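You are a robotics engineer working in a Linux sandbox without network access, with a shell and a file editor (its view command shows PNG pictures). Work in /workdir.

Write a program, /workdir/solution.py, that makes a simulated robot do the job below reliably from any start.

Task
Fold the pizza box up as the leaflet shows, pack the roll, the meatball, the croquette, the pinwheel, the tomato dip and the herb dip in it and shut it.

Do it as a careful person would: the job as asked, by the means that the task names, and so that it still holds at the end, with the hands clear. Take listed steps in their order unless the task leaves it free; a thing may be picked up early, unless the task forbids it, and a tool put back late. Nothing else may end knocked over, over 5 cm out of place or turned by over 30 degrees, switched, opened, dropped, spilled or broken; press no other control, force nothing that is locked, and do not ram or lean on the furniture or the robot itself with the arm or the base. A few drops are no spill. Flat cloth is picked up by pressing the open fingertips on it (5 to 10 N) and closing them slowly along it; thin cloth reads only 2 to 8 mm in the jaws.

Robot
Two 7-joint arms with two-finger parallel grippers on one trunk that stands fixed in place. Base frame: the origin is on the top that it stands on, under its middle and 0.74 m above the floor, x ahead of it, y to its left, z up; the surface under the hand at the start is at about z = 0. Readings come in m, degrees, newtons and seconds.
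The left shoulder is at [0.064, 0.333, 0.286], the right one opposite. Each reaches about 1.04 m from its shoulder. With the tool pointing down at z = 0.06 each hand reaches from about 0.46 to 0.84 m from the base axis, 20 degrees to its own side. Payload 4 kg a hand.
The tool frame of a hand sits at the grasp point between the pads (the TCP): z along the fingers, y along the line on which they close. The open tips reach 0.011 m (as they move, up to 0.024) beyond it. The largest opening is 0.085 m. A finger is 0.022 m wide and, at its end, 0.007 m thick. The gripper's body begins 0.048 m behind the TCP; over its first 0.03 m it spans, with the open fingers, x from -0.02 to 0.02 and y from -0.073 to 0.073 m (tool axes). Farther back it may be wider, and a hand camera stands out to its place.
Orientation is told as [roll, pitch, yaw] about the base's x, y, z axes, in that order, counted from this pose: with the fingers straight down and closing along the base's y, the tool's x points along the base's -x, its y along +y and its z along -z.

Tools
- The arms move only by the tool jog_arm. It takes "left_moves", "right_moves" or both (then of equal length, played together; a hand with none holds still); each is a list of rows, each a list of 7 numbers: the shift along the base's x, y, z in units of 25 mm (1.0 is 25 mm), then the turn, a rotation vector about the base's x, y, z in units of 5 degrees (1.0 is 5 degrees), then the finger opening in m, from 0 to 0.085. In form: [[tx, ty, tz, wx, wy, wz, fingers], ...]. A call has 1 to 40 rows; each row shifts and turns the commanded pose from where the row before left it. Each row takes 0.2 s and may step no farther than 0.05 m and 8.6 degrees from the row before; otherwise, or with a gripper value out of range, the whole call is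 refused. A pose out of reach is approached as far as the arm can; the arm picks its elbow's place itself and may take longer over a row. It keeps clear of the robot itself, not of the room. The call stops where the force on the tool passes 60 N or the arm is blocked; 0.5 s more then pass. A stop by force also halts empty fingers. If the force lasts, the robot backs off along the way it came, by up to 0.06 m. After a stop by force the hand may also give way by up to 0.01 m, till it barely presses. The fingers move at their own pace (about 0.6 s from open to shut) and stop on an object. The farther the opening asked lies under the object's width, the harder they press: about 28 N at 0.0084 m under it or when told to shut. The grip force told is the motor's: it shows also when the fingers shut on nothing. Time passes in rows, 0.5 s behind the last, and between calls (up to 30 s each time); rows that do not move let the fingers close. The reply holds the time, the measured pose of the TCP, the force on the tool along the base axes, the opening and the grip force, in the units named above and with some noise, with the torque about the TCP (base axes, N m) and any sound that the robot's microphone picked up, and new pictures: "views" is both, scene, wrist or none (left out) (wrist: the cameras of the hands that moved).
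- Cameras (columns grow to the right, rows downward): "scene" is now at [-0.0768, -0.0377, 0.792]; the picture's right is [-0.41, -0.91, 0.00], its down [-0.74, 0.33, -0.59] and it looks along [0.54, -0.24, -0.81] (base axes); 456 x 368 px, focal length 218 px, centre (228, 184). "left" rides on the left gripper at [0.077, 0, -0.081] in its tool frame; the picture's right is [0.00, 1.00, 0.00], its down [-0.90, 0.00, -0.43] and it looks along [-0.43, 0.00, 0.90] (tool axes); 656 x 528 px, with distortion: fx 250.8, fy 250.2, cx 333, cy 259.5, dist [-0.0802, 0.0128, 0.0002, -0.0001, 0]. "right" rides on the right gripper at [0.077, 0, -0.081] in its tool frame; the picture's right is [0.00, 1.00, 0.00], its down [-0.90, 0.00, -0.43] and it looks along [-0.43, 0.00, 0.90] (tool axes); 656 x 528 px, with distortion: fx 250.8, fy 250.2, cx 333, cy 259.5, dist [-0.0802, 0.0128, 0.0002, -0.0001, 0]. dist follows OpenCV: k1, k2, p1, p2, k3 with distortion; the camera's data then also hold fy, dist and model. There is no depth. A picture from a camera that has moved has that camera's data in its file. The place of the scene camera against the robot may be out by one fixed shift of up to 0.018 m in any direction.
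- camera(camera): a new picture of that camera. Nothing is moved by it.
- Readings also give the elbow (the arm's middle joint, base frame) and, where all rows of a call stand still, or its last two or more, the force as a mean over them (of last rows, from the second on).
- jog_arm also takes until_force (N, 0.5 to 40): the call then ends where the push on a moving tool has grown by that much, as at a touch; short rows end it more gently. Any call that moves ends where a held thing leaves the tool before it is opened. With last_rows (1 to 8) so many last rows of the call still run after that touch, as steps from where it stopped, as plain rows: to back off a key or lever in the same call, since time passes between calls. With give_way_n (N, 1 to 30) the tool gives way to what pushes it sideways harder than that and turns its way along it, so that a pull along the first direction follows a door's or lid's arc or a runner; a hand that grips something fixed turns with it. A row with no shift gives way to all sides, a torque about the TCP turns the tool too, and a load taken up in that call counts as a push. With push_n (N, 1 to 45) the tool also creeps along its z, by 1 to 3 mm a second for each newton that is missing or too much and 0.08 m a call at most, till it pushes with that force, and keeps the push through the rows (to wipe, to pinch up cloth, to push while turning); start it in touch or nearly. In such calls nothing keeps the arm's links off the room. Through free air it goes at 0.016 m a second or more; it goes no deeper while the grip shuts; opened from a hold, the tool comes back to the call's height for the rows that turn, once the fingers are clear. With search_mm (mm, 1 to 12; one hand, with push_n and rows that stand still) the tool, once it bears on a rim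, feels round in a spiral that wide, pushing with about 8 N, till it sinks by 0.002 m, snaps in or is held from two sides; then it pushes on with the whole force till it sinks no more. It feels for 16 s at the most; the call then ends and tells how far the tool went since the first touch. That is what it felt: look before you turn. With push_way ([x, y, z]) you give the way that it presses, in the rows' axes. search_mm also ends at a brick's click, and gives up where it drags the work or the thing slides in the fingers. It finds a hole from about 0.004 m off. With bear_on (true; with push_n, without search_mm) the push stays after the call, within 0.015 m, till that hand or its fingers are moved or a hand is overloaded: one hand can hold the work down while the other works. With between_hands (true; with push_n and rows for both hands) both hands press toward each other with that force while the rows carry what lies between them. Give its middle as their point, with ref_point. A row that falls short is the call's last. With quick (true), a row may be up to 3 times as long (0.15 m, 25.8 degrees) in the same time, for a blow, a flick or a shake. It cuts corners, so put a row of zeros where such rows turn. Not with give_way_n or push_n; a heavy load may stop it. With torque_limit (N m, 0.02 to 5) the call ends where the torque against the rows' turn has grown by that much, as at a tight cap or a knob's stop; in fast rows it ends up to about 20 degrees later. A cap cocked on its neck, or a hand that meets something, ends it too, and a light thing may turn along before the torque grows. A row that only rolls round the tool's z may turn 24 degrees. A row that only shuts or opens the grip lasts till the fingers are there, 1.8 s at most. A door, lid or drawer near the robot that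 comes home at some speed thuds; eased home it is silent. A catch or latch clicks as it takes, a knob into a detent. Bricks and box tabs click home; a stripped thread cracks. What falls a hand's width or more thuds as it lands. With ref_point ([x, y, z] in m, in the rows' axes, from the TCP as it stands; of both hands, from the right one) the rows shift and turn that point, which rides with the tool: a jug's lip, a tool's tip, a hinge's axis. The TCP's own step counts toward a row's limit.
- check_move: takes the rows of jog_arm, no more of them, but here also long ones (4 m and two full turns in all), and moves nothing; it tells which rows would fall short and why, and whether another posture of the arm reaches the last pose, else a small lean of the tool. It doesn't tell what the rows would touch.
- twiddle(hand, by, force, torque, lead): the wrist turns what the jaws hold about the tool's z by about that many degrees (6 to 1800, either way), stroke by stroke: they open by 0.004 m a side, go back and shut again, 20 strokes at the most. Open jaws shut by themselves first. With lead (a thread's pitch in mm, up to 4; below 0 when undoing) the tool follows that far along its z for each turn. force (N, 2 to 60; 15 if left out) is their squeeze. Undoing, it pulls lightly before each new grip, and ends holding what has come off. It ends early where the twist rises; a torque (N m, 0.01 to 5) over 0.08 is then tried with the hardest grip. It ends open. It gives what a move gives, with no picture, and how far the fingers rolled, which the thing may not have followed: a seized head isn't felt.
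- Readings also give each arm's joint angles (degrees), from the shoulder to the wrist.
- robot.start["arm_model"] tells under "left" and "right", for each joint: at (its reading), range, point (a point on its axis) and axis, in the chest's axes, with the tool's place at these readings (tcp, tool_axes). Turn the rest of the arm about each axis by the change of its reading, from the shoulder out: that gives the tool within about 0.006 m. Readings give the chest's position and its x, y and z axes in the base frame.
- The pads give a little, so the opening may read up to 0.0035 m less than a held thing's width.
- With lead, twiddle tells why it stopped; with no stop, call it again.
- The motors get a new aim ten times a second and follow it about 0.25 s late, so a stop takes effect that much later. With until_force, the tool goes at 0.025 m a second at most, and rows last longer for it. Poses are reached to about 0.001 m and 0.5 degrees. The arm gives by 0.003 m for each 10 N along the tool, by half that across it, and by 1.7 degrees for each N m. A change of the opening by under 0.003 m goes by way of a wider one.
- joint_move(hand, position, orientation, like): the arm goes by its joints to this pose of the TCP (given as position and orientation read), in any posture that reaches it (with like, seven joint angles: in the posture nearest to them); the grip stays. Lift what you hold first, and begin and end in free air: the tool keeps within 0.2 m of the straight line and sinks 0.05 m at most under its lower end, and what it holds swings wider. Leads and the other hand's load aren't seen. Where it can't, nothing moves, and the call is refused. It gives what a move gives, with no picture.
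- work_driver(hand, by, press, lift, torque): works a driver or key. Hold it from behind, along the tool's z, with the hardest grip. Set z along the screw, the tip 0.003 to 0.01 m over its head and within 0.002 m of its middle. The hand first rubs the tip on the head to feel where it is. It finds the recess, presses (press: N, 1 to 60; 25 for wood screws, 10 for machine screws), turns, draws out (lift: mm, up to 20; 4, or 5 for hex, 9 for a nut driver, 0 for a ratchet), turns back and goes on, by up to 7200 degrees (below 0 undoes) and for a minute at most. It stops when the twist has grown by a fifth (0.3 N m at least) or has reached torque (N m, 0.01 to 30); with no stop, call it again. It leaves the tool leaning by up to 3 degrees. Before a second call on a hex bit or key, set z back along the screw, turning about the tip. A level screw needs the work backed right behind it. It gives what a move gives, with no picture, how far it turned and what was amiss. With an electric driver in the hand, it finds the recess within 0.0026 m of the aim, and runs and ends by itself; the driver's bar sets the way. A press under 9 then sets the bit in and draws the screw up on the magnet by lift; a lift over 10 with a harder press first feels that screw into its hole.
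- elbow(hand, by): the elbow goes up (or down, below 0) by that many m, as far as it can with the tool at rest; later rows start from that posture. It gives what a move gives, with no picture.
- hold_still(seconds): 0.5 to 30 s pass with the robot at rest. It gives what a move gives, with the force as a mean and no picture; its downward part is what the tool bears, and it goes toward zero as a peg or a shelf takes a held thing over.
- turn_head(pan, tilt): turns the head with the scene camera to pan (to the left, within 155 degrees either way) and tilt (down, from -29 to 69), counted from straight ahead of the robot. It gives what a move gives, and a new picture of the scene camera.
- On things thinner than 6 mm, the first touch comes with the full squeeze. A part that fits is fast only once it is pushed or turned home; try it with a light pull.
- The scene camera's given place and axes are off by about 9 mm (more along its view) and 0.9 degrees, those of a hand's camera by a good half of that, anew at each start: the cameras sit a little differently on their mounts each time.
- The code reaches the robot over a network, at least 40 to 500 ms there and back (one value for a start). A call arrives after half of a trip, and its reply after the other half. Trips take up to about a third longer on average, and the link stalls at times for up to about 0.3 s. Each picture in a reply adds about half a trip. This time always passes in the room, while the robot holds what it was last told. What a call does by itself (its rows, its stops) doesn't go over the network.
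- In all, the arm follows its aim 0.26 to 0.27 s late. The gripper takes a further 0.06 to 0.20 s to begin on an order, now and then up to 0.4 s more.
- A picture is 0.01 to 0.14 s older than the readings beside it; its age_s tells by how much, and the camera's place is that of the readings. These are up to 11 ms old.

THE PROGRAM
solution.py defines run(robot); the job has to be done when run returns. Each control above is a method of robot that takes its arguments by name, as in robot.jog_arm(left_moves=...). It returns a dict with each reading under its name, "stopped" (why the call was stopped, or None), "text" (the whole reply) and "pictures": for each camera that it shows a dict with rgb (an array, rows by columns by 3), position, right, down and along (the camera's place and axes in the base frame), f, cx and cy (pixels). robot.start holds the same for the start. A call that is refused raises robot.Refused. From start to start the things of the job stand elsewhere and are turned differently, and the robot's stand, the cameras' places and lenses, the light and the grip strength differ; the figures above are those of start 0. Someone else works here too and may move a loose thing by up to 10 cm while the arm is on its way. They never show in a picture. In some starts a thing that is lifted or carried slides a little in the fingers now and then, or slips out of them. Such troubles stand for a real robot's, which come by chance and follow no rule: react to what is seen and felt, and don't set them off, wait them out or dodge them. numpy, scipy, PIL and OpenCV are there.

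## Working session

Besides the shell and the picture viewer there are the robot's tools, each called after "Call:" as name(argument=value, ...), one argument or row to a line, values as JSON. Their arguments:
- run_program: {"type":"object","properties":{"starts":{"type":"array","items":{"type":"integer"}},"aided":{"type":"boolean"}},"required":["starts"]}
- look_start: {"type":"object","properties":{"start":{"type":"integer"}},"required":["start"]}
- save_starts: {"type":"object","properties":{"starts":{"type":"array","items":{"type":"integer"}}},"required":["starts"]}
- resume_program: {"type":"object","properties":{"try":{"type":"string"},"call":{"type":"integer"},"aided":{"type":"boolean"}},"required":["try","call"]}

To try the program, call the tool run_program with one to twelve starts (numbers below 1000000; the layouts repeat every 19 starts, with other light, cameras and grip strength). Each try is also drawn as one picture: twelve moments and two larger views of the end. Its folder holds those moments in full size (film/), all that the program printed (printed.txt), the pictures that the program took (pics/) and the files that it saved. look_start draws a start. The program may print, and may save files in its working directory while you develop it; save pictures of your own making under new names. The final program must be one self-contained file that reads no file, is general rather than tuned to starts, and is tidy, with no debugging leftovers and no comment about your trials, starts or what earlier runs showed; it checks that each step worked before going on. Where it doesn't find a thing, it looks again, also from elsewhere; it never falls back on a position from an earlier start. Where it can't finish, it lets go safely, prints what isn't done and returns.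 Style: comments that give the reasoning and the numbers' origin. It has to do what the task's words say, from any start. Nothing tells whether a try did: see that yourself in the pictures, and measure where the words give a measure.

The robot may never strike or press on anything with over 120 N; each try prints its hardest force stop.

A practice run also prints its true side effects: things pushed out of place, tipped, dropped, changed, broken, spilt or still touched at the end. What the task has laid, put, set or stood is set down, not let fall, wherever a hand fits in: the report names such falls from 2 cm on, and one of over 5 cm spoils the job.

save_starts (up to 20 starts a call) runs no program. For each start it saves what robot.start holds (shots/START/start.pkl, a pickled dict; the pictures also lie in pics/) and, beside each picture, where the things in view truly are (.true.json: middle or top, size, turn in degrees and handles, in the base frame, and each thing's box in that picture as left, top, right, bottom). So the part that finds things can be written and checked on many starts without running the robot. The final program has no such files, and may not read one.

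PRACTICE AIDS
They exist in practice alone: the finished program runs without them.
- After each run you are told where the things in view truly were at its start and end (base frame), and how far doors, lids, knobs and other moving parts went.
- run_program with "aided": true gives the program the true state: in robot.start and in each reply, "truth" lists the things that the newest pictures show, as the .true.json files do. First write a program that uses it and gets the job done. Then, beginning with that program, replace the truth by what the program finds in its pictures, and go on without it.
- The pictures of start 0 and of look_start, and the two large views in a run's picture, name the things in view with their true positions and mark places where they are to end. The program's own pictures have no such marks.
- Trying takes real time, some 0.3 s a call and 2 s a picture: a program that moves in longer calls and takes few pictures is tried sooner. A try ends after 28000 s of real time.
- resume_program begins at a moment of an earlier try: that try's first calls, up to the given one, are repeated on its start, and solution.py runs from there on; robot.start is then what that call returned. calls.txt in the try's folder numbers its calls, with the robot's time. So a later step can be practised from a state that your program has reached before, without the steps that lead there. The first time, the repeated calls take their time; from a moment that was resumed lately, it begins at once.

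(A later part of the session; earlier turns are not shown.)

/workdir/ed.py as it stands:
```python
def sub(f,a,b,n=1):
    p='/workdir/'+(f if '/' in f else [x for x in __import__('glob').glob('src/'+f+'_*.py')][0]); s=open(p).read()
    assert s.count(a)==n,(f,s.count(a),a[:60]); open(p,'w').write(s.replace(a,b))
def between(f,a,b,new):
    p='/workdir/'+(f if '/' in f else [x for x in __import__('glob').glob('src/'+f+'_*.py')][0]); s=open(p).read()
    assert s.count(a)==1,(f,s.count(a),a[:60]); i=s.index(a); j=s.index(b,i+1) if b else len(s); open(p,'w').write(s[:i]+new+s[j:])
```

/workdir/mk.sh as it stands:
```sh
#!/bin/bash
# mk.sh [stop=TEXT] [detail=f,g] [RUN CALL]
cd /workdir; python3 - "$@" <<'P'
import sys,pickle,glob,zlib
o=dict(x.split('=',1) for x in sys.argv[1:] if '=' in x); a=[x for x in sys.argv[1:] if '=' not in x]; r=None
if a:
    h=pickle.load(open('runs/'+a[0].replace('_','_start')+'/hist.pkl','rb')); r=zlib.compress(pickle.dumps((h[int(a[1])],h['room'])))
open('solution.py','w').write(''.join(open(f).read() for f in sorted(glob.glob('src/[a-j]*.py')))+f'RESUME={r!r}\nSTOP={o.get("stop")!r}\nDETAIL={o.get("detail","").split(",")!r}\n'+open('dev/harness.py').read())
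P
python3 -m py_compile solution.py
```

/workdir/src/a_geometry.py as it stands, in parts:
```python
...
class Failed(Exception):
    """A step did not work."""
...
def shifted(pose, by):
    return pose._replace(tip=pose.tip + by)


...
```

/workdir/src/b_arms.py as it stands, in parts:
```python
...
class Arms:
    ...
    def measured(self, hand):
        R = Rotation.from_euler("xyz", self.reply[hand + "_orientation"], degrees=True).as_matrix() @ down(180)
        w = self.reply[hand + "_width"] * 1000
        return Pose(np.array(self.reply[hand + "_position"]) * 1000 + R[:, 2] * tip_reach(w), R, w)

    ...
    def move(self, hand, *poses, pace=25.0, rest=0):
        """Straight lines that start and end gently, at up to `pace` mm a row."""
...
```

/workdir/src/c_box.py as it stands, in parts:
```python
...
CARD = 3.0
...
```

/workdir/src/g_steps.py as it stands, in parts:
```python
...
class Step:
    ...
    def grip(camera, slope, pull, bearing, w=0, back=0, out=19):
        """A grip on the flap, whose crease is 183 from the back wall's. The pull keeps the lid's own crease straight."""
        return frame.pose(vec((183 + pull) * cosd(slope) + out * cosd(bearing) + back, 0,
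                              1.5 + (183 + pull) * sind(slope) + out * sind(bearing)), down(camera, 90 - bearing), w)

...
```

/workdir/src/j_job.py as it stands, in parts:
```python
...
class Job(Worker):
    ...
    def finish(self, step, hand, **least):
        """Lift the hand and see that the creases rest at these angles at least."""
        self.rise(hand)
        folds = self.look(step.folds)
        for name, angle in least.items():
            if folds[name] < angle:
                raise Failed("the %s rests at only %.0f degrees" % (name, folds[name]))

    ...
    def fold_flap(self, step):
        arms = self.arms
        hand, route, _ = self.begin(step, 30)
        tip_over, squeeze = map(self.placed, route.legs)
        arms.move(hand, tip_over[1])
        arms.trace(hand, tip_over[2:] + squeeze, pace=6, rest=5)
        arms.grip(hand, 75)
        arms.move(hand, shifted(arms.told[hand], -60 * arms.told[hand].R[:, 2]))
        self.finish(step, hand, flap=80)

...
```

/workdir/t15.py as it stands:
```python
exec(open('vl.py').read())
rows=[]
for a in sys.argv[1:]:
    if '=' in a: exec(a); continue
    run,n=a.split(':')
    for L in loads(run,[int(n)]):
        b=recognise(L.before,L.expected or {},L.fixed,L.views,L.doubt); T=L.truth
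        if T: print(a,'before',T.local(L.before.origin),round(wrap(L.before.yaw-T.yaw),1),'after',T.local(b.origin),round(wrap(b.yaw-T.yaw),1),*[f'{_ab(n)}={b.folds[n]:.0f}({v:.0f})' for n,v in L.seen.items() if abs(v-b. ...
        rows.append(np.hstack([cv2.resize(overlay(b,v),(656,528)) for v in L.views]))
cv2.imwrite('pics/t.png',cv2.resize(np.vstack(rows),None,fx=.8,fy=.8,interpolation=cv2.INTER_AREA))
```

Call:
resume_program(
  try="060_start9",
  call=573,
  aided=true,
)

```text
start 9: the program ran to its end; ended at 1248 s after 75 calls; force stops 0; side effects: none; picture: runs/061_start9/film.png
truly, at the start (base frame, m): pizza box middle [0.255, -0.318, 0.002], turned 62.0 degrees; roll middle [0.244, -0.571, 0.019], turned 54.0 degrees; pizza box inside top [0.254, -0.318, 0.003], turned 62.0 degrees; meatball middle [0.182, -0.534, 0.019], turned 54.0 degrees; croquette middle [0.204, -0.64, 0.017], turned 54.0 degrees; pinwheel middle [0.142, -0.603, 0.014], turned 54.0 degrees; tomato dip middle [0.289, -0.106, 0.015], turned -108.0 degrees; herb dip middle [0.277, -0.027, 0.015], turned -110.0 degrees; pizza box leaflet middle [-0.071, -0.641, 0.133], turned 98.0 degrees; pin wheel middle [0.3, 0.11, 0.006], turned -79.0 degrees; pizza box right side middle [0.311, -0.216, 0.002], turned to 0.0 degrees (shut 90.0, open 0.0); pizza box right back ear middle [0.226, -0.17, 0.002], turned to 0.0 degrees (shut 90.0, open 0.0); pin wheel middle [0.21, 0.11, 0.006], turned -57.0 degrees; baking tray middle [0.193, -0.587, 0.006], turned 149.0 degrees; pizza box right front ear middle [0.397, -0.262, 0.002], turned to 0.0 degrees (shut 90.0, open 0.0); pin wheel middle [0.3, 0.2, 0.006], turned -90.0 degrees
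truly, at the end (base frame, m): pizza box middle [0.311, -0.131, 0.002], turned -161.0 degrees; roll middle [0.244, -0.571, 0.019], turned 54.0 degrees; pizza box inside top [0.311, -0.133, 0.003], turned -161.0 degrees; meatball middle [0.182, -0.534, 0.019], turned 54.0 degrees; pinwheel middle [0.142, -0.603, 0.014], turned 54.0 degrees; tomato dip middle [0.398, 0.057, 0.015], turned -80.0 degrees; herb dip middle [-0.13, -0.13, 0.015], turned 133.0 degrees; pizza box lid flap middle [0.367, -0.296, 0.153], turned to 97.3 degrees (shut 90.0, open 0.0); pizza box wall top middle [0.287, -0.061, 0.042], turned to 90.6 degrees (shut 90.0, open 0.0); pizza box left front ear middle [0.355, -0.038, 0.022], turned to 89.5 degrees (shut 90.0, open 0.0); pizza box inner wall middle [0.288, -0.065, 0.022], turned to 88.4 degrees (shut 90.0, open 0.0); pizza box left side middle [0.402, -0.1, 0.022], turned to 89.5 degrees (shut 90.0, open 0.0); pizza box front wall middle [0.286, -0.058, 0.022], turned to 89.2 degrees (shut 90.0, open 0.0); pizza box left back ear middle [0.404, -0.176, 0.022], turned to 91.5 degrees (shut 90.0, open 0.0); pizza box lid middle [0.358, -0.27, 0.088], turned to 9.5 degrees (shut 90.0, open 0.0); pizza box back wall middle [0.34, -0.217, 0.016], turned to 44.7 degrees (shut 90.0, open 0.0)
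truly, parts that move: pizza box right side turns from 90 (shut) to 0 (open) degrees: 0 at the start, 0 to 158.5 on the way, 89 at the end; pizza box right back ear turns from 90 (shut) to 0 (open) degrees: 0 at the start, -71.2 to 171.7 on the way, 90.6 at the end; pizza box right front ear turns from 90 (shut) to 0 (open) degrees: 0 at the start, -71.3 to 171.3 on the way, 89.5 at the end; pizza box wall top turns from 90 (shut) to 0 (open) degrees: -0 at the start, -0 to 98.6 on the way, 90.6 at the end; pizza box front wall turns from 90 (shut) to 0 (open) degrees: -0 at the start, -0.1 to 90.7 on the way, 89.2 at the end; pizza box inner wall turns from 90 (shut) to 0 (open) degrees: 0 at the start, -1.4 to 107.2 on the way, 88.4 at the end; pizza box left front ear turns from 90 (shut) to 0 (open) degrees: 0 at the start, -73.5 to 171.9 on the way, 89.5 at the end; pizza box left side turns from 90 (shut) to 0 (open) degrees: 0 at the start, 0 to 159.2 on the way, 89.5 at the end
Trying again: the tomato dip is not between the fingers
```

```bash
cd /workdir && ./lc 061_9 0 999 all | grep -v JM | cut -c1-120 | tail -42
```

```text
.#592 bear_on l[-35.4 -27.8 13.9] F[-0. 1.4 1.3] 
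.#593 press l[-35.5 -24.6 10.4] F[-0.9 2.8 15.3] 
.#594 press l[-35.4 -22.2 9.] F[0.2 0.5 23.2] 
.#595 press l[-35.5 -22. 8.9] F[1.2 -1.7 29.4] 
.#596 approach H27 r[-1.7 186.3 205.3] w85.2 F[0.8 -0.5 0.9] 
L#600 (313,-137,-160.8) met93/92 err[0.3 -0.3] 0.2
.#601 fold_flap H26 r[0.1 219.1 114.3] w85.2 F[0.4 -0.1 0.9] 
.#602 fold_flap H28 r[0.7 193.6 113.5] w85.2 F[0.6 0.1 0.7] 
 F=46 LFE=90 IW=88 WT=91 FW=89 LS=90 LBE=91 LW=31 RW=26
.#605 fold_flap H25 r[-0.1 163.4 148.2] w85.2 F[-0.4 -0.1 -0.4] 
 
.#608 fold_flap H26 r[0.3 126.8 173.] w85.2 F[-0.2 0.5 -0.3] 
 L=4 BW=57
.#611 fold_flap H24 r[0.3 83.1 183.1] w85.2 F[0.9 0.7 0.1] 
 L=6 BW=71 RS=89
.#614 fold_flap H25 r[0.6 37. 179.3] w85.2 F[-0.8 0.4 0.1] 
 L=8 BW=86
-#617 fold_flap H27 r[0.2 14.3 168.1] w85.2 F[1. 1.6 1.4] 
 L=14 BW=91 RBE=90
.#620 fold_flap H24 r[0.6 -7.7 151.8] w85.2 F[0.2 0.9 1.] 
 L=28
-#623 fold_flap H25 r[-0.2 1.8 137.5] w86.5 F[-1. 0.6 5.2] 
 F=49
-#626 fold_flap H26 r[0. 12.1 139.6] w78.2 F[1.4 3.1 2.8] 
 F=68 L=21
-#629 fold_flap H25 r[0.6 29.7 149.9] w58.6 F[1.3 2.6 -1.9] 
 F=92 L=12
!#632 fold_flap H4 r[0.6 62.1 157.4] w34.4 F[0.7 -0.7 1.7] stopped in row 8 (right hand): the held thing left the tool; 
-#633 fold_flap l[-35.7 -21.3 8.8] F[0.1 -6.4 26.7] r[0.3 67.6 156.2] w34.1 F[2.5 -0. 2.2] 
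 F=121 L=21 BW=70
.#636 fold_flap H29 r[-0.1 121.7 150.2] w18.1 F[-0.5 -0.2 0.4] 
 F=145 L=11 BW=59
-#639 fold_flap H26 r[0.3 159.5 130.2] w6.4 F[-1.4 -3.4 0.5] 
 F=172 L=9 BW=48
.#642 fold_flap H27 r[0.1 166.8 140.1] w75.7 F[-0.3 -0.3 0.2] 
.#643 fold_flap H27 r[-0.5 201.4 189.2] w75.7 F[-0.6 0.8 1.2] 
L#646 (311,-133,-161.0) met89/90/89/90 err[0.2 0.4] -0.1 BW=23(45) L=37(10) F=81(97)
== fold the flap at call 646
EXC SystemError('stop') ['work:2124', 'g:2236']
-#647 rise l[-37.3 -14.3 9.2] F[0.4 -1.4 3.4] 
.#648 rise l[-37.3 -15.5 74.9] F[0. 0.1 0.8] 
END cpu 23 mem 253
```

```bash
cd /workdir && python3 t15.py 061_9:646; grep -h -B1 "== fold the flap\|== raise the back wall\|== fold in the wings\|== tuck in" runs/0{59,60}_*/log.txt | grep '^L' | grep -o " \(BW\|L\|F\)=[-0-9]*([-0-9]*)" | awk -F'[=()]' '{d=$2-$3; if(d>6||d<-6) printf "%s ",$0} END{print NR}'
```

```text
061_9:646 before [-0.9  5.4  0. ] 0.2 after [0.2 0.5 0. ] -0.1 IW=94(88) F=87(97) WT=85(91) LBE=88(92) BW=23(45) L=37(10)
 F=90(98)  L=18(9)  F=91(98)  F=87(98)  F=86(99)  BW=24(45)  L=37(10)  F=105(97)  F=89(98)  F=87(98)  BW=30(45)  L=28(8)  F=86(99)  F=92(99)  BW=32(45)  L=28(9) 92
```

View /workdir/pics/t.png

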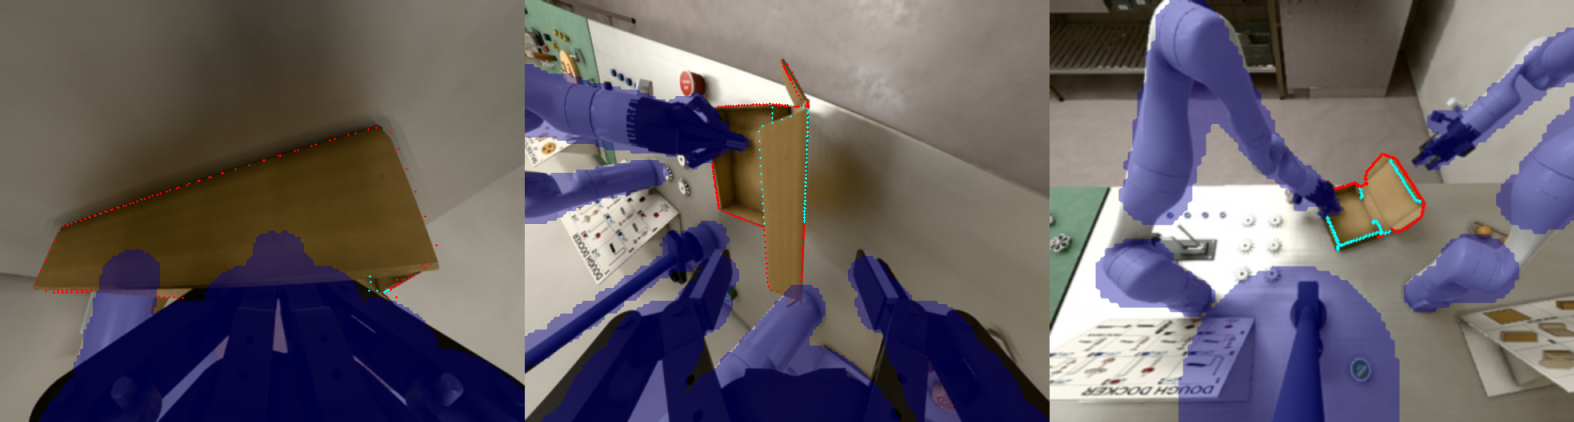

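```bash
cd /workdir && for d in runs/0{59,60}_*; do grep " fold_flap " $d/log.txt | tail -3 | head -1 | grep -o " w[0-9.]* F[^]]*" | tail -1 | sed 's/  */ /g'; done | tr '\n' ' '; cat > e1.py <<'E'
from ed import *
sub('j','''        arms.grip(hand, 75)
        arms.move(hand, shifted(arms.told[hand], -60 * arms.told[hand].R[:, 2]))
        self.finish(step, hand, flap=80)''','''        layers = arms.measured(hand).w / CARD
        arms.grip(hand, 75)
        arms.move(hand, shifted(arms.told[hand], -60 * arms.told[hand].R[:, 2]))
        self.finish(step, hand, flap=70)
        if not 1.4 < layers < 3.2:
            raise Failed("the jaws did not fold the flap flat")''')
E
python3 e1.py; ./mk.sh
```

```text
 w6.3 F[ 0.9 -1.7 -4.1  w6.0 F[ 0.1 -2.1 -3.   w6.2 F[-2.1 -2.9 -2.4  w6.2 F[ 0.5 -1.6 -2.1  w6.3 F[-0.4 -1.3 -2.5  w6.4 F[ 2.4 -2.1 -3.   w6.6 F[-1.1 -2.2 -2.7  w6.5 F[ 1.5 -2.2 -3.8  w7.1 F[ 0. -0.5 -0.9  w5.9 F[0.7 0.4 0.3  w6.0 F[ 0. -2.4 -5.3  w5.8 F[-0.1 -3. -0.6 
```

Call:
run_program(
  starts=[8,12,19,20,30,33,34,37],
  aided=true,
)

```text
start 8: the program ran to its end; ended at 1827 s after 827 calls; force stops 0; side effects: none; picture: runs/062_start8/film.png
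truly, at the start (base frame, m): pizza box middle [0.193, 0.066, 0.002], turned 74.0 degrees; roll middle [0.234, -0.247, 0.019], turned -4.0 degrees; pizza box inside top [0.191, 0.066, 0.003], turned 74.0 degrees; meatball middle [0.232, -0.175, 0.019], turned -4.0 degrees; croquette middle [0.154, -0.248, 0.017], turned -4.0 degrees; pinwheel middle [0.152, -0.176, 0.014], turned -4.0 degrees; tomato dip middle [0.186, 0.311, 0.015], turned 104.0 degrees; herb dip middle [0.231, 0.407, 0.015], turned 86.0 degrees; pizza box right front ear middle [0.319, 0.152, 0.002], turned to 0.0 degrees (shut 90.0, open 0.0); pizza box inner wall middle [0.331, 0.027, 0.002], turned to -0.0 degrees (shut 90.0, open 0.0); pizza box wall top middle [0.309, 0.034, 0.002], turned to -0.0 degrees (shut 90.0, open 0.0); pizza box left front ear middle [0.256, -0.073, 0.002], turned to 0.0 degrees (shut 90.0, open 0.0); pizza box right side middle [0.224, 0.178, 0.002], turned to 0.0 degrees (shut 90.0, open 0.0); pizza box front wall middle [0.286, 0.04, 0.002], turned to -0.0 degrees (shut 90.0, open 0.0); baking tray middle [0.193, -0.212, 0.006], turned 91.0 degrees; pizza box right back ear middle [0.132, 0.204, 0.002], turned to 0.0 degrees (shut 90.0, open 0.0)
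truly, at the end (base frame, m): pizza box inside top [0.255, -0.024, 0.003], turned 0.0 degrees; pizza box wall top middle [0.255, -0.1, 0.042], turned to 83.2 degrees (shut 90.0, open 0.0); pizza box lid middle [0.255, -0.022, 0.038], turned to 92.1 degrees (shut 90.0, open 0.0); pizza box inner wall middle [0.255, -0.096, 0.023], turned to 95.7 degrees (shut 90.0, open 0.0); pizza box front wall middle [0.255, -0.103, 0.022], turned to 89.3 degrees (shut 90.0, open 0.0); pizza box lid flap middle [0.255, -0.09, 0.019], turned to 98.0 degrees (shut 90.0, open 0.0); pizza box right lid wing middle [0.348, -0.023, 0.023], turned to 87.2 degrees (shut 90.0, open 0.0); pizza box left lid wing middle [0.162, -0.024, 0.023], turned to 87.2 degrees (shut 90.0, open 0.0); pizza box right side middle [0.351, -0.026, 0.022], turned to 89.6 degrees (shut 90.0, open 0.0); pizza box left side middle [0.158, -0.027, 0.022], turned to 89.5 degrees (shut 90.0, open 0.0); pizza box back wall middle [0.254, 0.05, 0.022], turned to 90.6 degrees (shut 90.0, open 0.0); baking tray middle [0.193, -0.212, 0.006], turned 91.0 degrees; pizza box leaflet middle [-0.112, -0.311, 0.133], turned 87.0 degrees
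truly, parts that move: pizza box right front ear turns from 90 (shut) to 0 (open) degrees: 0 at the start, -51 to 171.8 on the way, 89.5 at the end; pizza box inner wall turns from 90 (shut) to 0 (open) degrees: -0 at the start, -1.5 to 108.4 on the way, 95.7 at the end; pizza box wall top turns from 90 (shut) to 0 (open) degrees: -0 at the start, -0 to 98.7 on the way, 83.2 at the end; pizza box left front ear turns from 90 (shut) to 0 (open) degrees: 0 at the start, -62.9 to 172 on the way, 89.5 at the end; pizza box right side turns from 90 (shut) to 0 (open) degrees: 0 at the start, 0 to 153 on the way, 89.6 at the end; pizza box front wall turns from 90 (shut) to 0 (open) degrees: -0 at the start, -0 to 91.1 on the way, 89.3 at the end; pizza box right back ear turns from 90 (shut) to 0 (open) degrees: 0 at the start, -50.9 to 171.1 on the way, 90.9 at the end; pizza box left side turns from 90 (shut) to 0 (open) degrees: 0 at the start, 0 to 156.7 on the way, 89.5 at the end

start 12: the program ran to its end; ended at 1500 s after 820 calls; force stops 0; side effects: none; picture: runs/062_start12/film.png
truly, at the start (base frame, m): pizza box middle [0.216, 0.422, 0.002], turned -86.0 degrees; roll middle [0.142, 0.63, 0.019], turned -59.0 degrees; pizza box inside top [0.218, 0.422, 0.003], turned -86.0 degrees; meatball middle [0.201, 0.673, 0.019], turned -59.0 degrees; croquette middle [0.095, 0.695, 0.017], turned -59.0 degrees; pinwheel middle [0.153, 0.737, 0.014], turned -59.0 degrees; tomato dip middle [0.065, 0.16, 0.015], turned 136.0 degrees; herb dip middle [0.161, 0.191, 0.015], turned 155.0 degrees; baking tray middle [0.148, 0.684, 0.006], turned 36.0 degrees; pin wheel middle [0.28, -0.01, 0.006], turned 145.0 degrees; pin wheel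 middle [0.28, -0.1, 0.006], turned 134.0 degrees; pin wheel middle [0.19, -0.01, 0.006], turned 123.0 degrees; pin wheel middle [0.19, -0.1, 0.006], turned 112.0 degrees; pizza box right back ear middle [0.321, 0.313, 0.002], turned to 0.0 degrees (shut 90.0, open 0.0); pizza box left front ear middle [0.109, 0.531, 0.002], turned to 0.0 degrees (shut 90.0, open 0.0); pizza box right lid wing middle [0.415, 0.33, 0.002], turned to 0.0 degrees (shut 90.0, open 0.0)
truly, at the end (base frame, m): pizza box inside top [0.398, 0.169, 0.003], turned 87.0 degrees; pizza box wall top middle [0.473, 0.165, 0.042], turned to 82.4 degrees (shut 90.0, open 0.0); pizza box lid middle [0.395, 0.17, 0.038], turned to 92.1 degrees (shut 90.0, open 0.0); pizza box inner wall middle [0.469, 0.165, 0.023], turned to 96.4 degrees (shut 90.0, open 0.0); pizza box front wall middle [0.476, 0.165, 0.022], turned to 89.3 degrees (shut 90.0, open 0.0); pizza box lid flap middle [0.463, 0.166, 0.019], turned to 96.9 degrees (shut 90.0, open 0.0); pizza box right lid wing middle [0.402, 0.262, 0.023], turned to 87.2 degrees (shut 90.0, open 0.0); pizza box right side middle [0.405, 0.266, 0.022], turned to 89.3 degrees (shut 90.0, open 0.0); pizza box left lid wing middle [0.391, 0.077, 0.023], turned to 87.2 degrees (shut 90.0, open 0.0); pizza box left side middle [0.394, 0.073, 0.022], turned to 89.3 degrees (shut 90.0, open 0.0); pizza box back wall middle [0.323, 0.174, 0.022], turned to 90.6 degrees (shut 90.0, open 0.0); pin wheel middle [0.28, -0.01, 0.006], turned 145.0 degrees; pin wheel middle [0.19, -0.01, 0.006], turned 123.0 degrees; pin wheel middle [0.28, -0.1, 0.006], turned 134.0 degrees; pin wheel middle [0.19, -0.1, 0.006], turned 112.0 degrees; pin wheel middle [0.1, -0.01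, 0.006], turned 101.0 degrees
truly, parts that move: pizza box right back ear turns from 90 (shut) to 0 (open) degrees: 0 at the start, -69.4 to 172 on the way, 90.9 at the end; pizza box left front ear turns from 90 (shut) to 0 (open) degrees: 0 at the start, -73.6 to 171.5 on the way, 89.5 at the end; pizza box right lid wing turns from 90 (shut) to 0 (open) degrees: 0 at the start, 0 to 87.2 on the way, 87.2 at the end; pizza box back wall turns from 90 (shut) to 0 (open) degrees: -0 at the start, -0.6 to 90.9 on the way, 90.6 at the end; pizza box lid turns from 90 (shut) to 0 (open) degrees: 0 at the start, -0.2 to 92.1 on the way, 92.1 at the end; pizza box right side turns from 90 (shut) to 0 (open) degrees: 0 at the start, -0.1 to 158 on the way, 89.3 at the end; pizza box left back ear turns from 90 (shut) to 0 (open) degrees: 0 at the start, -73.5 to 171.7 on the way, 90.3 at the end; pizza box left lid wing turns from 90 (shut) to 0 (open) degrees: 0 at the start, 0 to 87.2 on the way, 87.2 at the end
Trying again: the box is not where it was

start 19: the program ran to its end; ended at 1739 s after 893 calls; force stops 0; side effects: none; picture: runs/062_start19/film.png
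truly, at the start (base frame, m): pizza box middle [0.235, -0.25, 0.002], turned 81.0 degrees; roll middle [0.266, -0.54, 0.019], turned 39.0 degrees; pizza box inside top [0.233, -0.25, 0.003], turned 81.0 degrees; meatball middle [0.216, -0.488, 0.019], turned 39.0 degrees; croquette middle [0.208, -0.596, 0.017], turned 39.0 degrees; pinwheel middle [0.158, -0.544, 0.014], turned 39.0 degrees; tomato dip middle [0.379, -0.023, 0.015], turned 41.0 degrees; herb dip middle [0.228, -0.03, 0.015], turned -113.0 degrees; pizza box right front ear middle [0.35, -0.15, 0.002], turned to 0.0 degrees (shut 90.0, open 0.0); pizza box right side middle [0.253, -0.135, 0.002], turned to 0.0 degrees (shut 90.0, open 0.0); pin wheel middle [0.3, 0.11, 0.006], turned -79.0 degrees; baking tray middle [0.212, -0.542, 0.006], turned 134.0 degrees; pizza box leaflet middle [-0.082, -0.623, 0.133], turned 100.0 degrees; pizza box front wall middle [0.33, -0.265, 0.002], turned to -0.0 degrees (shut 90.0, open 0.0); pizza box wall top middle [0.354, -0.269, 0.002], turned to -0.0 degrees (shut 90.0, open 0.0); pin wheel middle [0.21, 0.11, 0.006], turned -57.0 degrees
truly, at the end (base frame, m): pizza box middle [0.343, -0.025, 0.002], turned 172.0 degrees; roll middle [0.404, -0.01, 0.018], turned 45.0 degrees; pizza box inside top [0.342, -0.027, 0.003], turned 172.0 degrees; meatball middle [0.393, -0.067, 0.018], turned 156.0 degrees; croquette middle [0.266, -0.053, 0.016], turned 172.0 degrees; pinwheel middle [0.157, -0.549, 0.014], turned 46.0 degrees; tomato dip middle [0.323, -0.08, 0.018], turned 14.0 degrees; herb dip middle [0.311, 0.025, 0.018], turned 157.0 degrees; baking tray middle [0.212, -0.542, 0.006], turned 134.0 degrees; pizza box leaflet middle [-0.082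, -0.623, 0.133], turned 100.0 degrees; pin wheel middle [0.3, 0.2, 0.006], turned -90.0 degrees; pizza box wall top middle [0.353, 0.048, 0.042], turned to 82.1 degrees (shut 90.0, open 0.0); pin wheel middle [0.21, 0.2, 0.006], turned -68.0 degrees; pin wheel middle [0.3, 0.11, 0.006], turned -79.0 degrees; wheel spacer middle [0.325, 0.29, 0.005], turned -90.0 degrees; docker frame middle [0.2, 0.426, 0.103], turned 90.0 degrees
truly, parts that move: pizza box right front ear turns from 90 (shut) to 0 (open) degrees: 0 at the start, -71.3 to 170.4 on the way, 89.5 at the end; pizza box right side turns from 90 (shut) to 0 (open) degrees: 0 at the start, 0 to 158.6 on the way, 88.5 at the end; pizza box front wall turns from 90 (shut) to 0 (open) degrees: -0 at the start, -0.1 to 90.9 on the way, 89.3 at the end; pizza box wall top turns from 90 (shut) to 0 (open) degrees: -0 at the start, -0 to 98.7 on the way, 82.1 at the end; pizza box left front ear turns from 90 (shut) to 0 (open) degrees: 0 at the start, -73.1 to 170.7 on the way, 89.5 at the end; pizza box left side turns from 90 (shut) to 0 (open) degrees: 0 at the start, 0 to 159.3 on the way, 89.7 at the end; pizza box inner wall turns from 90 (shut) to 0 (open) degrees: 0 at the start, -1.4 to 108.9 on the way, 96.8 at the end; pizza box right back ear turns from 90 (shut) to 0 (open) degrees: 0 at the start, -71.3 to 171.5 on the way, 90.2 at the end
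Trying again: the inner wall did not come up against the front wall
Trying again: something is in the way of the pinwheel
Trying again: something is in the way of the pinwheel
Trying again: something is in the way of the pinwheel

start 20: the program ran to its end; ended at 1534 s after 786 calls; force stops 0; side effects: none; picture: runs/062_start20/film.png
truly, at the start (base frame, m): pizza box middle [0.264, -0.312, 0.002], turned 75.0 degrees; roll middle [0.336, -0.582, 0.019], turned 101.0 degrees; pizza box inside top [0.263, -0.312, 0.003], turned 75.0 degrees; meatball middle [0.267, -0.601, 0.019], turned 101.0 degrees; croquette middle [0.358, -0.658, 0.017], turned 101.0 degrees; pinwheel middle [0.289, -0.678, 0.014], turned 101.0 degrees; tomato dip middle [0.368, -0.029, 0.015], turned 97.0 degrees; herb dip middle [0.261, -0.094, 0.015], turned -43.0 degrees; pizza box leaflet middle [0.043, -0.694, 0.133], turned 102.0 degrees; baking tray middle [0.312, -0.63, 0.006], turned -164.0 degrees; pin wheel middle [0.3, 0.11, 0.006], turned -79.0 degrees; pin wheel middle [0.21, 0.11, 0.006], turned -57.0 degrees; pizza box right side middle [0.294, -0.2, 0.002], turned to 0.0 degrees (shut 90.0, open 0.0); pizza box right front ear middle [0.389, -0.225, 0.002], turned to 0.0 degrees (shut 90.0, open 0.0); pin wheel middle [0.3, 0.2, 0.006], turned -90.0 degrees; pizza box left side middle [0.234, -0.425, 0.002], turned to 0.0 degrees (shut 90.0, open 0.0)
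truly, at the end (base frame, m): pizza box middle [0.344, -0.066, 0.002], turned 131.0 degrees; roll middle [0.401, -0.094, 0.018], turned 96.0 degrees; pizza box inside top [0.343, -0.067, 0.003], turned 131.0 degrees; meatball middle [0.356, -0.131, 0.018], turned 173.0 degrees; croquette middle [0.362, -0.66, 0.017], turned 102.0 degrees; pinwheel middle [0.289, -0.678, 0.014], turned 101.0 degrees; tomato dip middle [0.311, -0.079, 0.018], turned 123.0 degrees; herb dip middle [0.364, -0.048, 0.018], turned -155.0 degrees; baking tray middle [0.312, -0.63, 0.006], turned -164.0 degrees; pizza box right lid wing middle [0.165, -0.084, 0.09], turned to 46.2 degrees (shut 90.0, open 0.0); pin wheel middle [0.12, 0.11, 0.006], turned -35.0 degrees; pin wheel middle [0.21, 0.11, 0.006], turned -57.0 degrees; pin wheel middle [0.12, 0.2, 0.006], turned -46.0 degrees; pizza box right side middle [0.281, 0.008, 0.022], turned to 88.9 degrees (shut 90.0, open 0.0); pizza box right back ear middle [0.24, -0.057, 0.022], turned to 90.0 degrees (shut 90.0, open 0.0); pin wheel middle [0.21, 0.2, 0.006], turned -68.0 degrees
truly, parts that move: pizza box right side turns from 90 (shut) to 0 (open) degrees: 0 at the start, 0 to 155.5 on the way, 88.9 at the end; pizza box right front ear turns from 90 (shut) to 0 (open) degrees: 0 at the start, -59.4 to 171 on the way, 89.5 at the end; pizza box left side turns from 90 (shut) to 0 (open) degrees: 0 at the start, 0 to 155.3 on the way, 89.6 at the end; pizza box right back ear turns from 90 (shut) to 0 (open) degrees: 0 at the start, -59.3 to 171.2 on the way, 90 at the end; pizza box left front ear turns from 90 (shut) to 0 (open) degrees: 0 at the start, -58.2 to 170.2 on the way, 89.5 at the end; pizza box front wall turns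 from 90 (shut) to 0 (open) degrees: -0 at the start, -0.1 to 91.3 on the way, 89.2 at the end; pizza box wall top turns from 90 (shut) to 0 (open) degrees: -0 at the start, -0 to 97.8 on the way, 89.3 at the end; pizza box inner wall turns from 90 (shut) to 0 (open) degrees: 0 at the start, -1.4 to 108.9 on the way, 89.7 at the end
Trying again: something is in the way of the croquette
Trying again: something is in the way of the croquette
Trying again: something is in the way of the croquette

start 30: the program ran to its end; ended at 1790 s after 1004 calls; force stops 0; side effects: none; picture: runs/062_start30/film.png
truly, at the start (base frame, m): pizza box middle [0.195, -0.081, 0.002], turned -107.0 degrees; roll middle [0.205, 0.095, 0.019], turned -23.0 degrees; pizza box inside top [0.197, -0.082, 0.003], turned -107.0 degrees; meatball middle [0.227, 0.164, 0.019], turned -23.0 degrees; croquette middle [0.129, 0.119, 0.017], turned -23.0 degrees; pinwheel middle [0.151, 0.188, 0.014], turned -23.0 degrees; tomato dip middle [0.204, -0.409, 0.015], turned 6.0 degrees; herb dip middle [0.278, -0.313, 0.015], turned -162.0 degrees; pizza box leaflet middle [0.494, 0.236, 0.133], turned -99.0 degrees; pizza box left lid wing middle [0.409, -0.034, 0.002], turned to 0.0 degrees (shut 90.0, open 0.0); pizza box right lid wing middle [0.347, -0.239, 0.002], turned to 0.0 degrees (shut 90.0, open 0.0); pizza box right back ear middle [0.253, -0.221, 0.002], turned to 0.0 degrees (shut 90.0, open 0.0); pizza box lid middle [0.375, -0.136, 0.002], turned to 0.0 degrees (shut 90.0, open 0.0); pizza box lid flap middle [0.459, -0.161, 0.002], turned to 0.0 degrees (shut 90.0, open 0.0); pizza box left back ear middle [0.321, 0.002, 0.002], turned to 0.0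 degrees (shut 90.0, open 0.0); pizza box back wall middle [0.288, -0.109, 0.002], turned to -0.0 degrees (shut 90.0, open 0.0)
truly, at the end (base frame, m): pizza box middle [0.429, -0.128, 0.002], turned 100.0 degrees; roll middle [0.46, -0.179, 0.018], turned -43.0 degrees; herb dip middle [0.475, -0.14, 0.018], turned 78.0 degrees; pizza box lid flap middle [0.478, -0.12, 0.093], turned to 101.5 degrees (shut 90.0, open 0.0); pizza box lid middle [0.411, -0.131, 0.075], turned to 69.4 degrees (shut 90.0, open 0.0); pizza box wall top middle [0.502, -0.116, 0.042], turned to 81.9 degrees (shut 90.0, open 0.0); pizza box left lid wing middle [0.436, -0.221, 0.063], turned to 85.6 degrees (shut 90.0, open 0.0); pizza box inner wall middle [0.498, -0.116, 0.023], turned to 96.9 degrees (shut 90.0, open 0.0); pizza box front wall middle [0.505, -0.115, 0.022], turned to 89.3 degrees (shut 90.0, open 0.0); pizza box right lid wing middle [0.397, -0.025, 0.073], turned to 13.5 degrees (shut 90.0, open 0.0); pizza box left side middle [0.446, -0.224, 0.022], turned to 88.3 degrees (shut 90.0, open 0.0); pizza box right side middle [0.413, -0.032, 0.022], turned to 88.4 degrees (shut 90.0, open 0.0); pizza box back wall middle [0.351, -0.142, 0.022], turned to 82.8 degrees (shut 90.0, open 0.0); pizza box leaflet middle [0.487, 0.234, 0.133], turned -101.0 degrees; pin wheel middle [0.28, -0.51, 0.006], turned 145.0 degrees; baking tray middle [0.178, 0.142, 0.006], turned 72.0 degrees
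truly, parts that move: pizza box left lid wing turns from 90 (shut) to 0 (open) degrees: 0 at the start, 0 to 86.4 on the way, 85.6 at the end; pizza box right lid wing turns from 90 (shut) to 0 (open) degrees: 0 at the start, -1.4 to 57.9 on the way, 13.5 at the end; pizza box right back ear turns from 90 (shut) to 0 (open) degrees: 0 at the start, -69.9 to 169.8 on the way, 89.3 at the end; pizza box lid turns from 90 (shut) to 0 (open) degrees: 0 at the start, -0.2 to 84.1 on the way, 69.4 at the end; pizza box lid flap turns from 90 (shut) to 0 (open) degrees: 0 at the start, 0 to 172 on the way, 101.5 at the end; pizza box left back ear turns from 90 (shut) to 0 (open) degrees: 0 at the start, -71.1 to 172 on the way, 90.6 at the end; pizza box back wall turns from 90 (shut) to 0 (open) degrees: -0 at the start, -0.2 to 91.3 on the way, 82.8 at the end; pizza box right side turns from 90 (shut) to 0 (open) degrees: 0 at the start, -0.1 to 158.3 on the way, 88.4 at the end
Trying again: the inner wall did not come up against the front wall
Trying again: the flap rests at only 69 degrees
Trying again: a move was stopped: stopped in row 8 (right hand): the held thing left the tool; the commanded pose is now the measured one
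Trying again: something is in the way of the roll
Trying again: the box is not where it was
Trying again: the lid is blocked
Trying again: the lid is blocked
Trying again: the lid is blocked

start 33: the program ran to its end; ended at 1902 s after 775 calls; force stops 0; side effects: none; picture: runs/062_start33/film.png
truly, at the start (base frame, m): pizza box middle [0.275, 0.352, 0.002], turned -95.0 degrees; roll middle [0.127, 0.751, 0.019], turned 108.0 degrees; pizza box inside top [0.277, 0.352, 0.003], turned -95.0 degrees; meatball middle [0.06, 0.723, 0.019], turned 108.0 degrees; croquette middle [0.157, 0.677, 0.017], turned 108.0 degrees; pinwheel middle [0.091, 0.649, 0.014], turned 108.0 degrees; tomato dip middle [0.079, 0.134, 0.015], turned -36.0 degrees; herb dip middle [0.253, 0.109, 0.015], turned -15.0 degrees; pin wheel middle [0.28, -0.01, 0.006], turned 145.0 degrees; pizza box right back ear middle [0.361, 0.228, 0.002], turned to 0.0 degrees (shut 90.0, open 0.0); pin wheel middle [0.28, -0.1, 0.006], turned 134.0 degrees; pin wheel middle [0.19, -0.01, 0.006], turned 123.0 degrees; pizza box right lid wing middle [0.456, 0.229, 0.002], turned to 0.0 degrees (shut 90.0, open 0.0); pizza box left back ear middle [0.381, 0.46, 0.002], turned to 0.0 degrees (shut 90.0, open 0.0); pizza box left lid wing middle [0.475, 0.442, 0.002], turned to 0.0 degrees (shut 90.0, open 0.0); pizza box right side middle [0.265, 0.236, 0.002], turned to 0.0 degrees (shut 90.0, open 0.0)
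truly, at the end (base frame, m): pizza box inside top [0.427, 0.188, 0.003], turned 29.0 degrees; pizza box wall top middle [0.463, 0.122, 0.042], turned to 81.8 degrees (shut 90.0, open 0.0); pizza box lid middle [0.425, 0.19, 0.038], turned to 92.1 degrees (shut 90.0, open 0.0); pizza box inner wall middle [0.461, 0.125, 0.023], turned to 97.0 degrees (shut 90.0, open 0.0); pizza box front wall middle [0.465, 0.119, 0.022], turned to 89.3 degrees (shut 90.0, open 0.0); pizza box lid flap middle [0.458, 0.13, 0.019], turned to 97.5 degrees (shut 90.0, open 0.0); pizza box left lid wing middle [0.345, 0.143, 0.023], turned to 87.2 degrees (shut 90.0, open 0.0); pizza box left side middle [0.343, 0.139, 0.022], turned to 89.3 degrees (shut 90.0, open 0.0); pizza box right lid wing middle [0.507, 0.233, 0.023], turned to 87.2 degrees (shut 90.0, open 0.0); pizza box right side middle [0.512, 0.233, 0.022], turned to 89.4 degrees (shut 90.0, open 0.0); pizza box back wall middle [0.391, 0.253, 0.022], turned to 90.7 degrees (shut 90.0, open 0.0); pin wheel middle [0.28, -0.01, 0.006], turned 145.0 degrees; pin wheel middle [0.19, -0.01, 0.006], turned 123.0 degrees; pin wheel middle [0.28, -0.1, 0.006], turned 134.0 degrees; pin wheel middle [0.19, -0.1, 0.006], turned 112.0 degrees; pin wheel middle [0.1, -0.01, 0.006], turned 101.0 degrees
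truly, parts that move: pizza box right back ear turns from 90 (shut) to 0 (open) degrees: 0 at the start, -70.3 to 172 on the way, 92.2 at the end; pizza box right lid wing turns from 90 (shut) to 0 (open) degrees: 0 at the start, 0 to 87.2 on the way, 87.2 at the end; pizza box left back ear turns from 90 (shut) to 0 (open) degrees: 0 at the start, -69.5 to 171.9 on the way, 91.1 at the end; pizza box left lid wing turns from 90 (shut) to 0 (open) degrees: 0 at the start, 0 to 87.2 on the way, 87.2 at the end; pizza box right side turns from 90 (shut) to 0 (open) degrees: 0 at the start, 0 to 158.2 on the way, 89.4 at the end; pizza box back wall turns from 90 (shut) to 0 (open) degrees: -0 at the start, -0.4 to 90.7 on the way, 90.7 at the end; pizza box left side turns from 90 (shut) to 0 (open) degrees: 0 at the start, 0 to 157.9 on the way, 89.3 at the end; pizza box lid turns from 90 (shut) to 0 (open) degrees: 0 at the start, -0.2 to 92.1 on the way, 92.1 at the end

start 34: the program ran to its end; ended at 1483 s after 774 calls; force stops 0; side effects: none; picture: runs/062_start34/film.png
truly, at the start (base frame, m): pizza box middle [0.23, -0.211, 0.002], turned 74.0 degrees; roll middle [0.228, -0.501, 0.019], turned 177.0 degrees; pizza box inside top [0.229, -0.211, 0.003], turned 74.0 degrees; meatball middle [0.23, -0.573, 0.019], turned 177.0 degrees; croquette middle [0.308, -0.498, 0.017], turned 177.0 degrees; pinwheel middle [0.31, -0.57, 0.014], turned 177.0 degrees; tomato dip middle [0.17, 0.015, 0.015], turned -39.0 degrees; herb dip middle [0.327, -0.024, 0.015], turned -41.0 degrees; baking tray middle [0.269, -0.536, 0.006], turned -88.0 degrees; pizza box left front ear middle [0.293, -0.35, 0.002], turned to 0.0 degrees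 (shut 90.0, open 0.0); pizza box right front ear middle [0.356, -0.126, 0.002], turned to 0.0 degrees (shut 90.0, open 0.0); pin wheel middle [0.3, 0.11, 0.006], turned -79.0 degrees; pizza box inner wall middle [0.368, -0.25, 0.002], turned to 0.0 degrees (shut 90.0, open 0.0); pizza box left side middle [0.199, -0.324, 0.002], turned to 0.0 degrees (shut 90.0, open 0.0); pizza box wall top middle [0.346, -0.244, 0.002], turned to -0.0 degrees (shut 90.0, open 0.0); pizza box front wall middle [0.323, -0.238, 0.002], turned to -0.0 degrees (shut 90.0, open 0.0)
truly, at the end (base frame, m): pizza box inside top [0.357, -0.065, 0.003], turned 126.0 degrees; pizza box wall top middle [0.418, -0.021, 0.041], turned to 91.5 degrees (shut 90.0, open 0.0); pizza box lid middle [0.355, -0.067, 0.038], turned to 92.2 degrees (shut 90.0, open 0.0); pizza box inner wall middle [0.415, -0.023, 0.022], turned to 87.5 degrees (shut 90.0, open 0.0); pizza box front wall middle [0.42, -0.019, 0.022], turned to 89.2 degrees (shut 90.0, open 0.0); pizza box lid flap middle [0.41, -0.026, 0.019], turned to 97.3 degrees (shut 90.0, open 0.0); pizza box left lid wing middle [0.411, -0.14, 0.023], turned to 87.2 degrees (shut 90.0, open 0.0); pizza box left side middle [0.415, -0.142, 0.022], turned to 89.8 degrees (shut 90.0, open 0.0); pizza box right side middle [0.301, 0.014, 0.022], turned to 89.3 degrees (shut 90.0, open 0.0); pizza box back wall middle [0.297, -0.109, 0.022], turned to 90.6 degrees (shut 90.0, open 0.0); pin wheel middle [0.3, 0.11, 0.006], turned -79.0 degrees; pin wheel middle [0.21, 0.11, 0.006], turned -57.0 degrees; pin wheel middle [0.3, 0.2, 0.006], turned -90.0 degrees; pin wheel middle [0.21, 0.2, 0.006], turned -68.0 degrees; pin wheel middle [0.12, 0.11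, 0.006], turned -35.0 degrees; wheel spacer middle [0.325, 0.29, 0.005], turned -90.0 degrees
truly, parts that move: pizza box left front ear turns from 90 (shut) to 0 (open) degrees: 0 at the start, -74.1 to 171.3 on the way, 89.5 at the end; pizza box right front ear turns from 90 (shut) to 0 (open) degrees: 0 at the start, -71.8 to 171.3 on the way, 89.5 at the end; pizza box inner wall turns from 90 (shut) to 0 (open) degrees: 0 at the start, -1.4 to 109.7 on the way, 87.5 at the end; pizza box left side turns from 90 (shut) to 0 (open) degrees: 0 at the start, 0 to 159.4 on the way, 89.8 at the end; pizza box wall top turns from 90 (shut) to 0 (open) degrees: -0 at the start, -0 to 98.6 on the way, 91.5 at the end; pizza box front wall turns from 90 (shut) to 0 (open) degrees: -0 at the start, -0.1 to 90.9 on the way, 89.2 at the end; pizza box right side turns from 90 (shut) to 0 (open) degrees: 0 at the start, -0.1 to 158.7 on the way, 89.3 at the end; pizza box right back ear turns from 90 (shut) to 0 (open) degrees: 0 at the start, -71.8 to 170.7 on the way, 90.1 at the end
Trying again: the tomato dip is not between the fingers
Trying again: the tomato dip is out of this hand's reach

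start 37: the program ran to its end; ended at 1581 s after 778 calls; force stops 3, the hardest at 66 N; side effects: none; picture: runs/062_start37/film.png
truly, at the start (base frame, m): pizza box middle [0.215, -0.147, 0.002], turned -71.0 degrees; roll middle [0.181, 0.205, 0.019], turned -102.0 degrees; pizza box inside top [0.217, -0.146, 0.003], turned -71.0 degrees; meatball middle [0.252, 0.197, 0.019], turned -102.0 degrees; croquette middle [0.19, 0.285, 0.017], turned -102.0 degrees; pinwheel middle [0.261, 0.276, 0.014], turned -102.0 degrees; tomato dip middle [0.295, -0.363, 0.015], turned 159.0 degrees; herb dip middle [0.192, -0.42, 0.015], turned 108.0 degrees; pizza box leaflet middle [0.467, 0.262, 0.133], turned -80.0 degrees; pizza box left lid wing middle [0.361, 0.017, 0.002], turned to 0.0 degrees (shut 90.0, open 0.0); pizza box lid flap middle [0.476, -0.057, 0.002], turned to 0.0 degrees (shut 90.0, open 0.0); pizza box right lid wing middle [0.431, -0.186, 0.002], turned to 0.0 degrees (shut 90.0, open 0.0); pizza box right back ear middle [0.344, -0.225, 0.002], turned to 0.0 degrees (shut 90.0, open 0.0); pizza box lid middle [0.393, -0.085, 0.002], turned to 0.0 degrees (shut 90.0, open 0.0); pizza box left back ear middle [0.268, -0.005, 0.002], turned to 0.0 degrees (shut 90.0, open 0.0); pizza box right side middle [0.253, -0.257, 0.002], turned to 0.0 degrees (shut 90.0, open 0.0)
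truly, at the end (base frame, m): pizza box middle [0.327, -0.208, 0.002], turned 5.0 degrees; pinwheel middle [0.388, -0.227, 0.013], turned 171.0 degrees; pizza box lid middle [0.326, -0.196, 0.065], turned to 76.6 degrees (shut 90.0, open 0.0); pizza box lid flap middle [0.332, -0.266, 0.072], turned to 97.4 degrees (shut 90.0, open 0.0); pizza box back wall middle [0.32, -0.13, 0.022], turned to 84.5 degrees (shut 90.0, open 0.0); pizza box right lid wing middle [0.419, -0.195, 0.051], turned to 86.4 degrees (shut 90.0, open 0.0); pizza box left lid wing middle [0.219, -0.207, 0.067], turned to -5.3 degrees (shut 90.0, open 0.0); pizza box wall top middle [0.333, -0.282, 0.042], turned to 83.9 degrees (shut 90.0, open 0.0); pizza box right back ear middle [0.394, -0.128, 0.022], turned to 89.0 degrees (shut 90.0, open 0.0); pizza box right side middle [0.423, -0.2, 0.022], turned to 88.9 degrees (shut 90.0, open 0.0); pizza box left side middle [0.23, -0.217, 0.022], turned to 88.8 degrees (shut 90.0, open 0.0); pizza box front wall middle [0.334, -0.285, 0.022], turned to 89.3 degrees (shut 90.0, open 0.0); pin wheel middle [0.28, -0.51, 0.006], turned 145.0 degrees; pin wheel middle [0.19, -0.51, 0.006], turned 123.0 degrees; pin wheel middle [0.1, -0.51, 0.006], turned 101.0 degrees; pin wheel middle [0.28, -0.6, 0.006], turned 134.0 degrees
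truly, parts that move: pizza box left lid wing turns from 90 (shut) to 0 (open) degrees: 0 at the start, -29 to 63.5 on the way, -5.3 at the end; pizza box lid flap turns from 90 (shut) to 0 (open) degrees: 0 at the start, 0 to 172 on the way, 97.4 at the end; pizza box right lid wing turns from 90 (shut) to 0 (open) degrees: 0 at the start, 0 to 87 on the way, 86.4 at the end; pizza box right back ear turns from 90 (shut) to 0 (open) degrees: 0 at the start, -70.9 to 170.2 on the way, 89 at the end; pizza box lid turns from 90 (shut) to 0 (open) degrees: 0 at the start, -0.2 to 89.7 on the way, 76.6 at the end; pizza box left back ear turns from 90 (shut) to 0 (open) degrees: 0 at the start, -73.7 to 170.8 on the way, 90.3 at the end; pizza box right side turns from 90 (shut) to 0 (open) degrees: 0 at the start, 0 to 158.4 on the way, 88.9 at the end; pizza box back wall turns from 90 (shut) to 0 (open) degrees: -0 at the start, -0.4 to 91 on the way, 84.5 at the end
Trying again: the box is not where it was
Trying again: a move was stopped: stopped in row 2 (left hand): the force on the tool passed its limit at 65 N (the readings are from after the stop); the commanded pose is now the measured one
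Trying again: a move was stopped: stopped in row 2 (left hand): the force on the tool passed its limit at 66 N (the readings are from after the stop); the commanded pose is now the measured one
```

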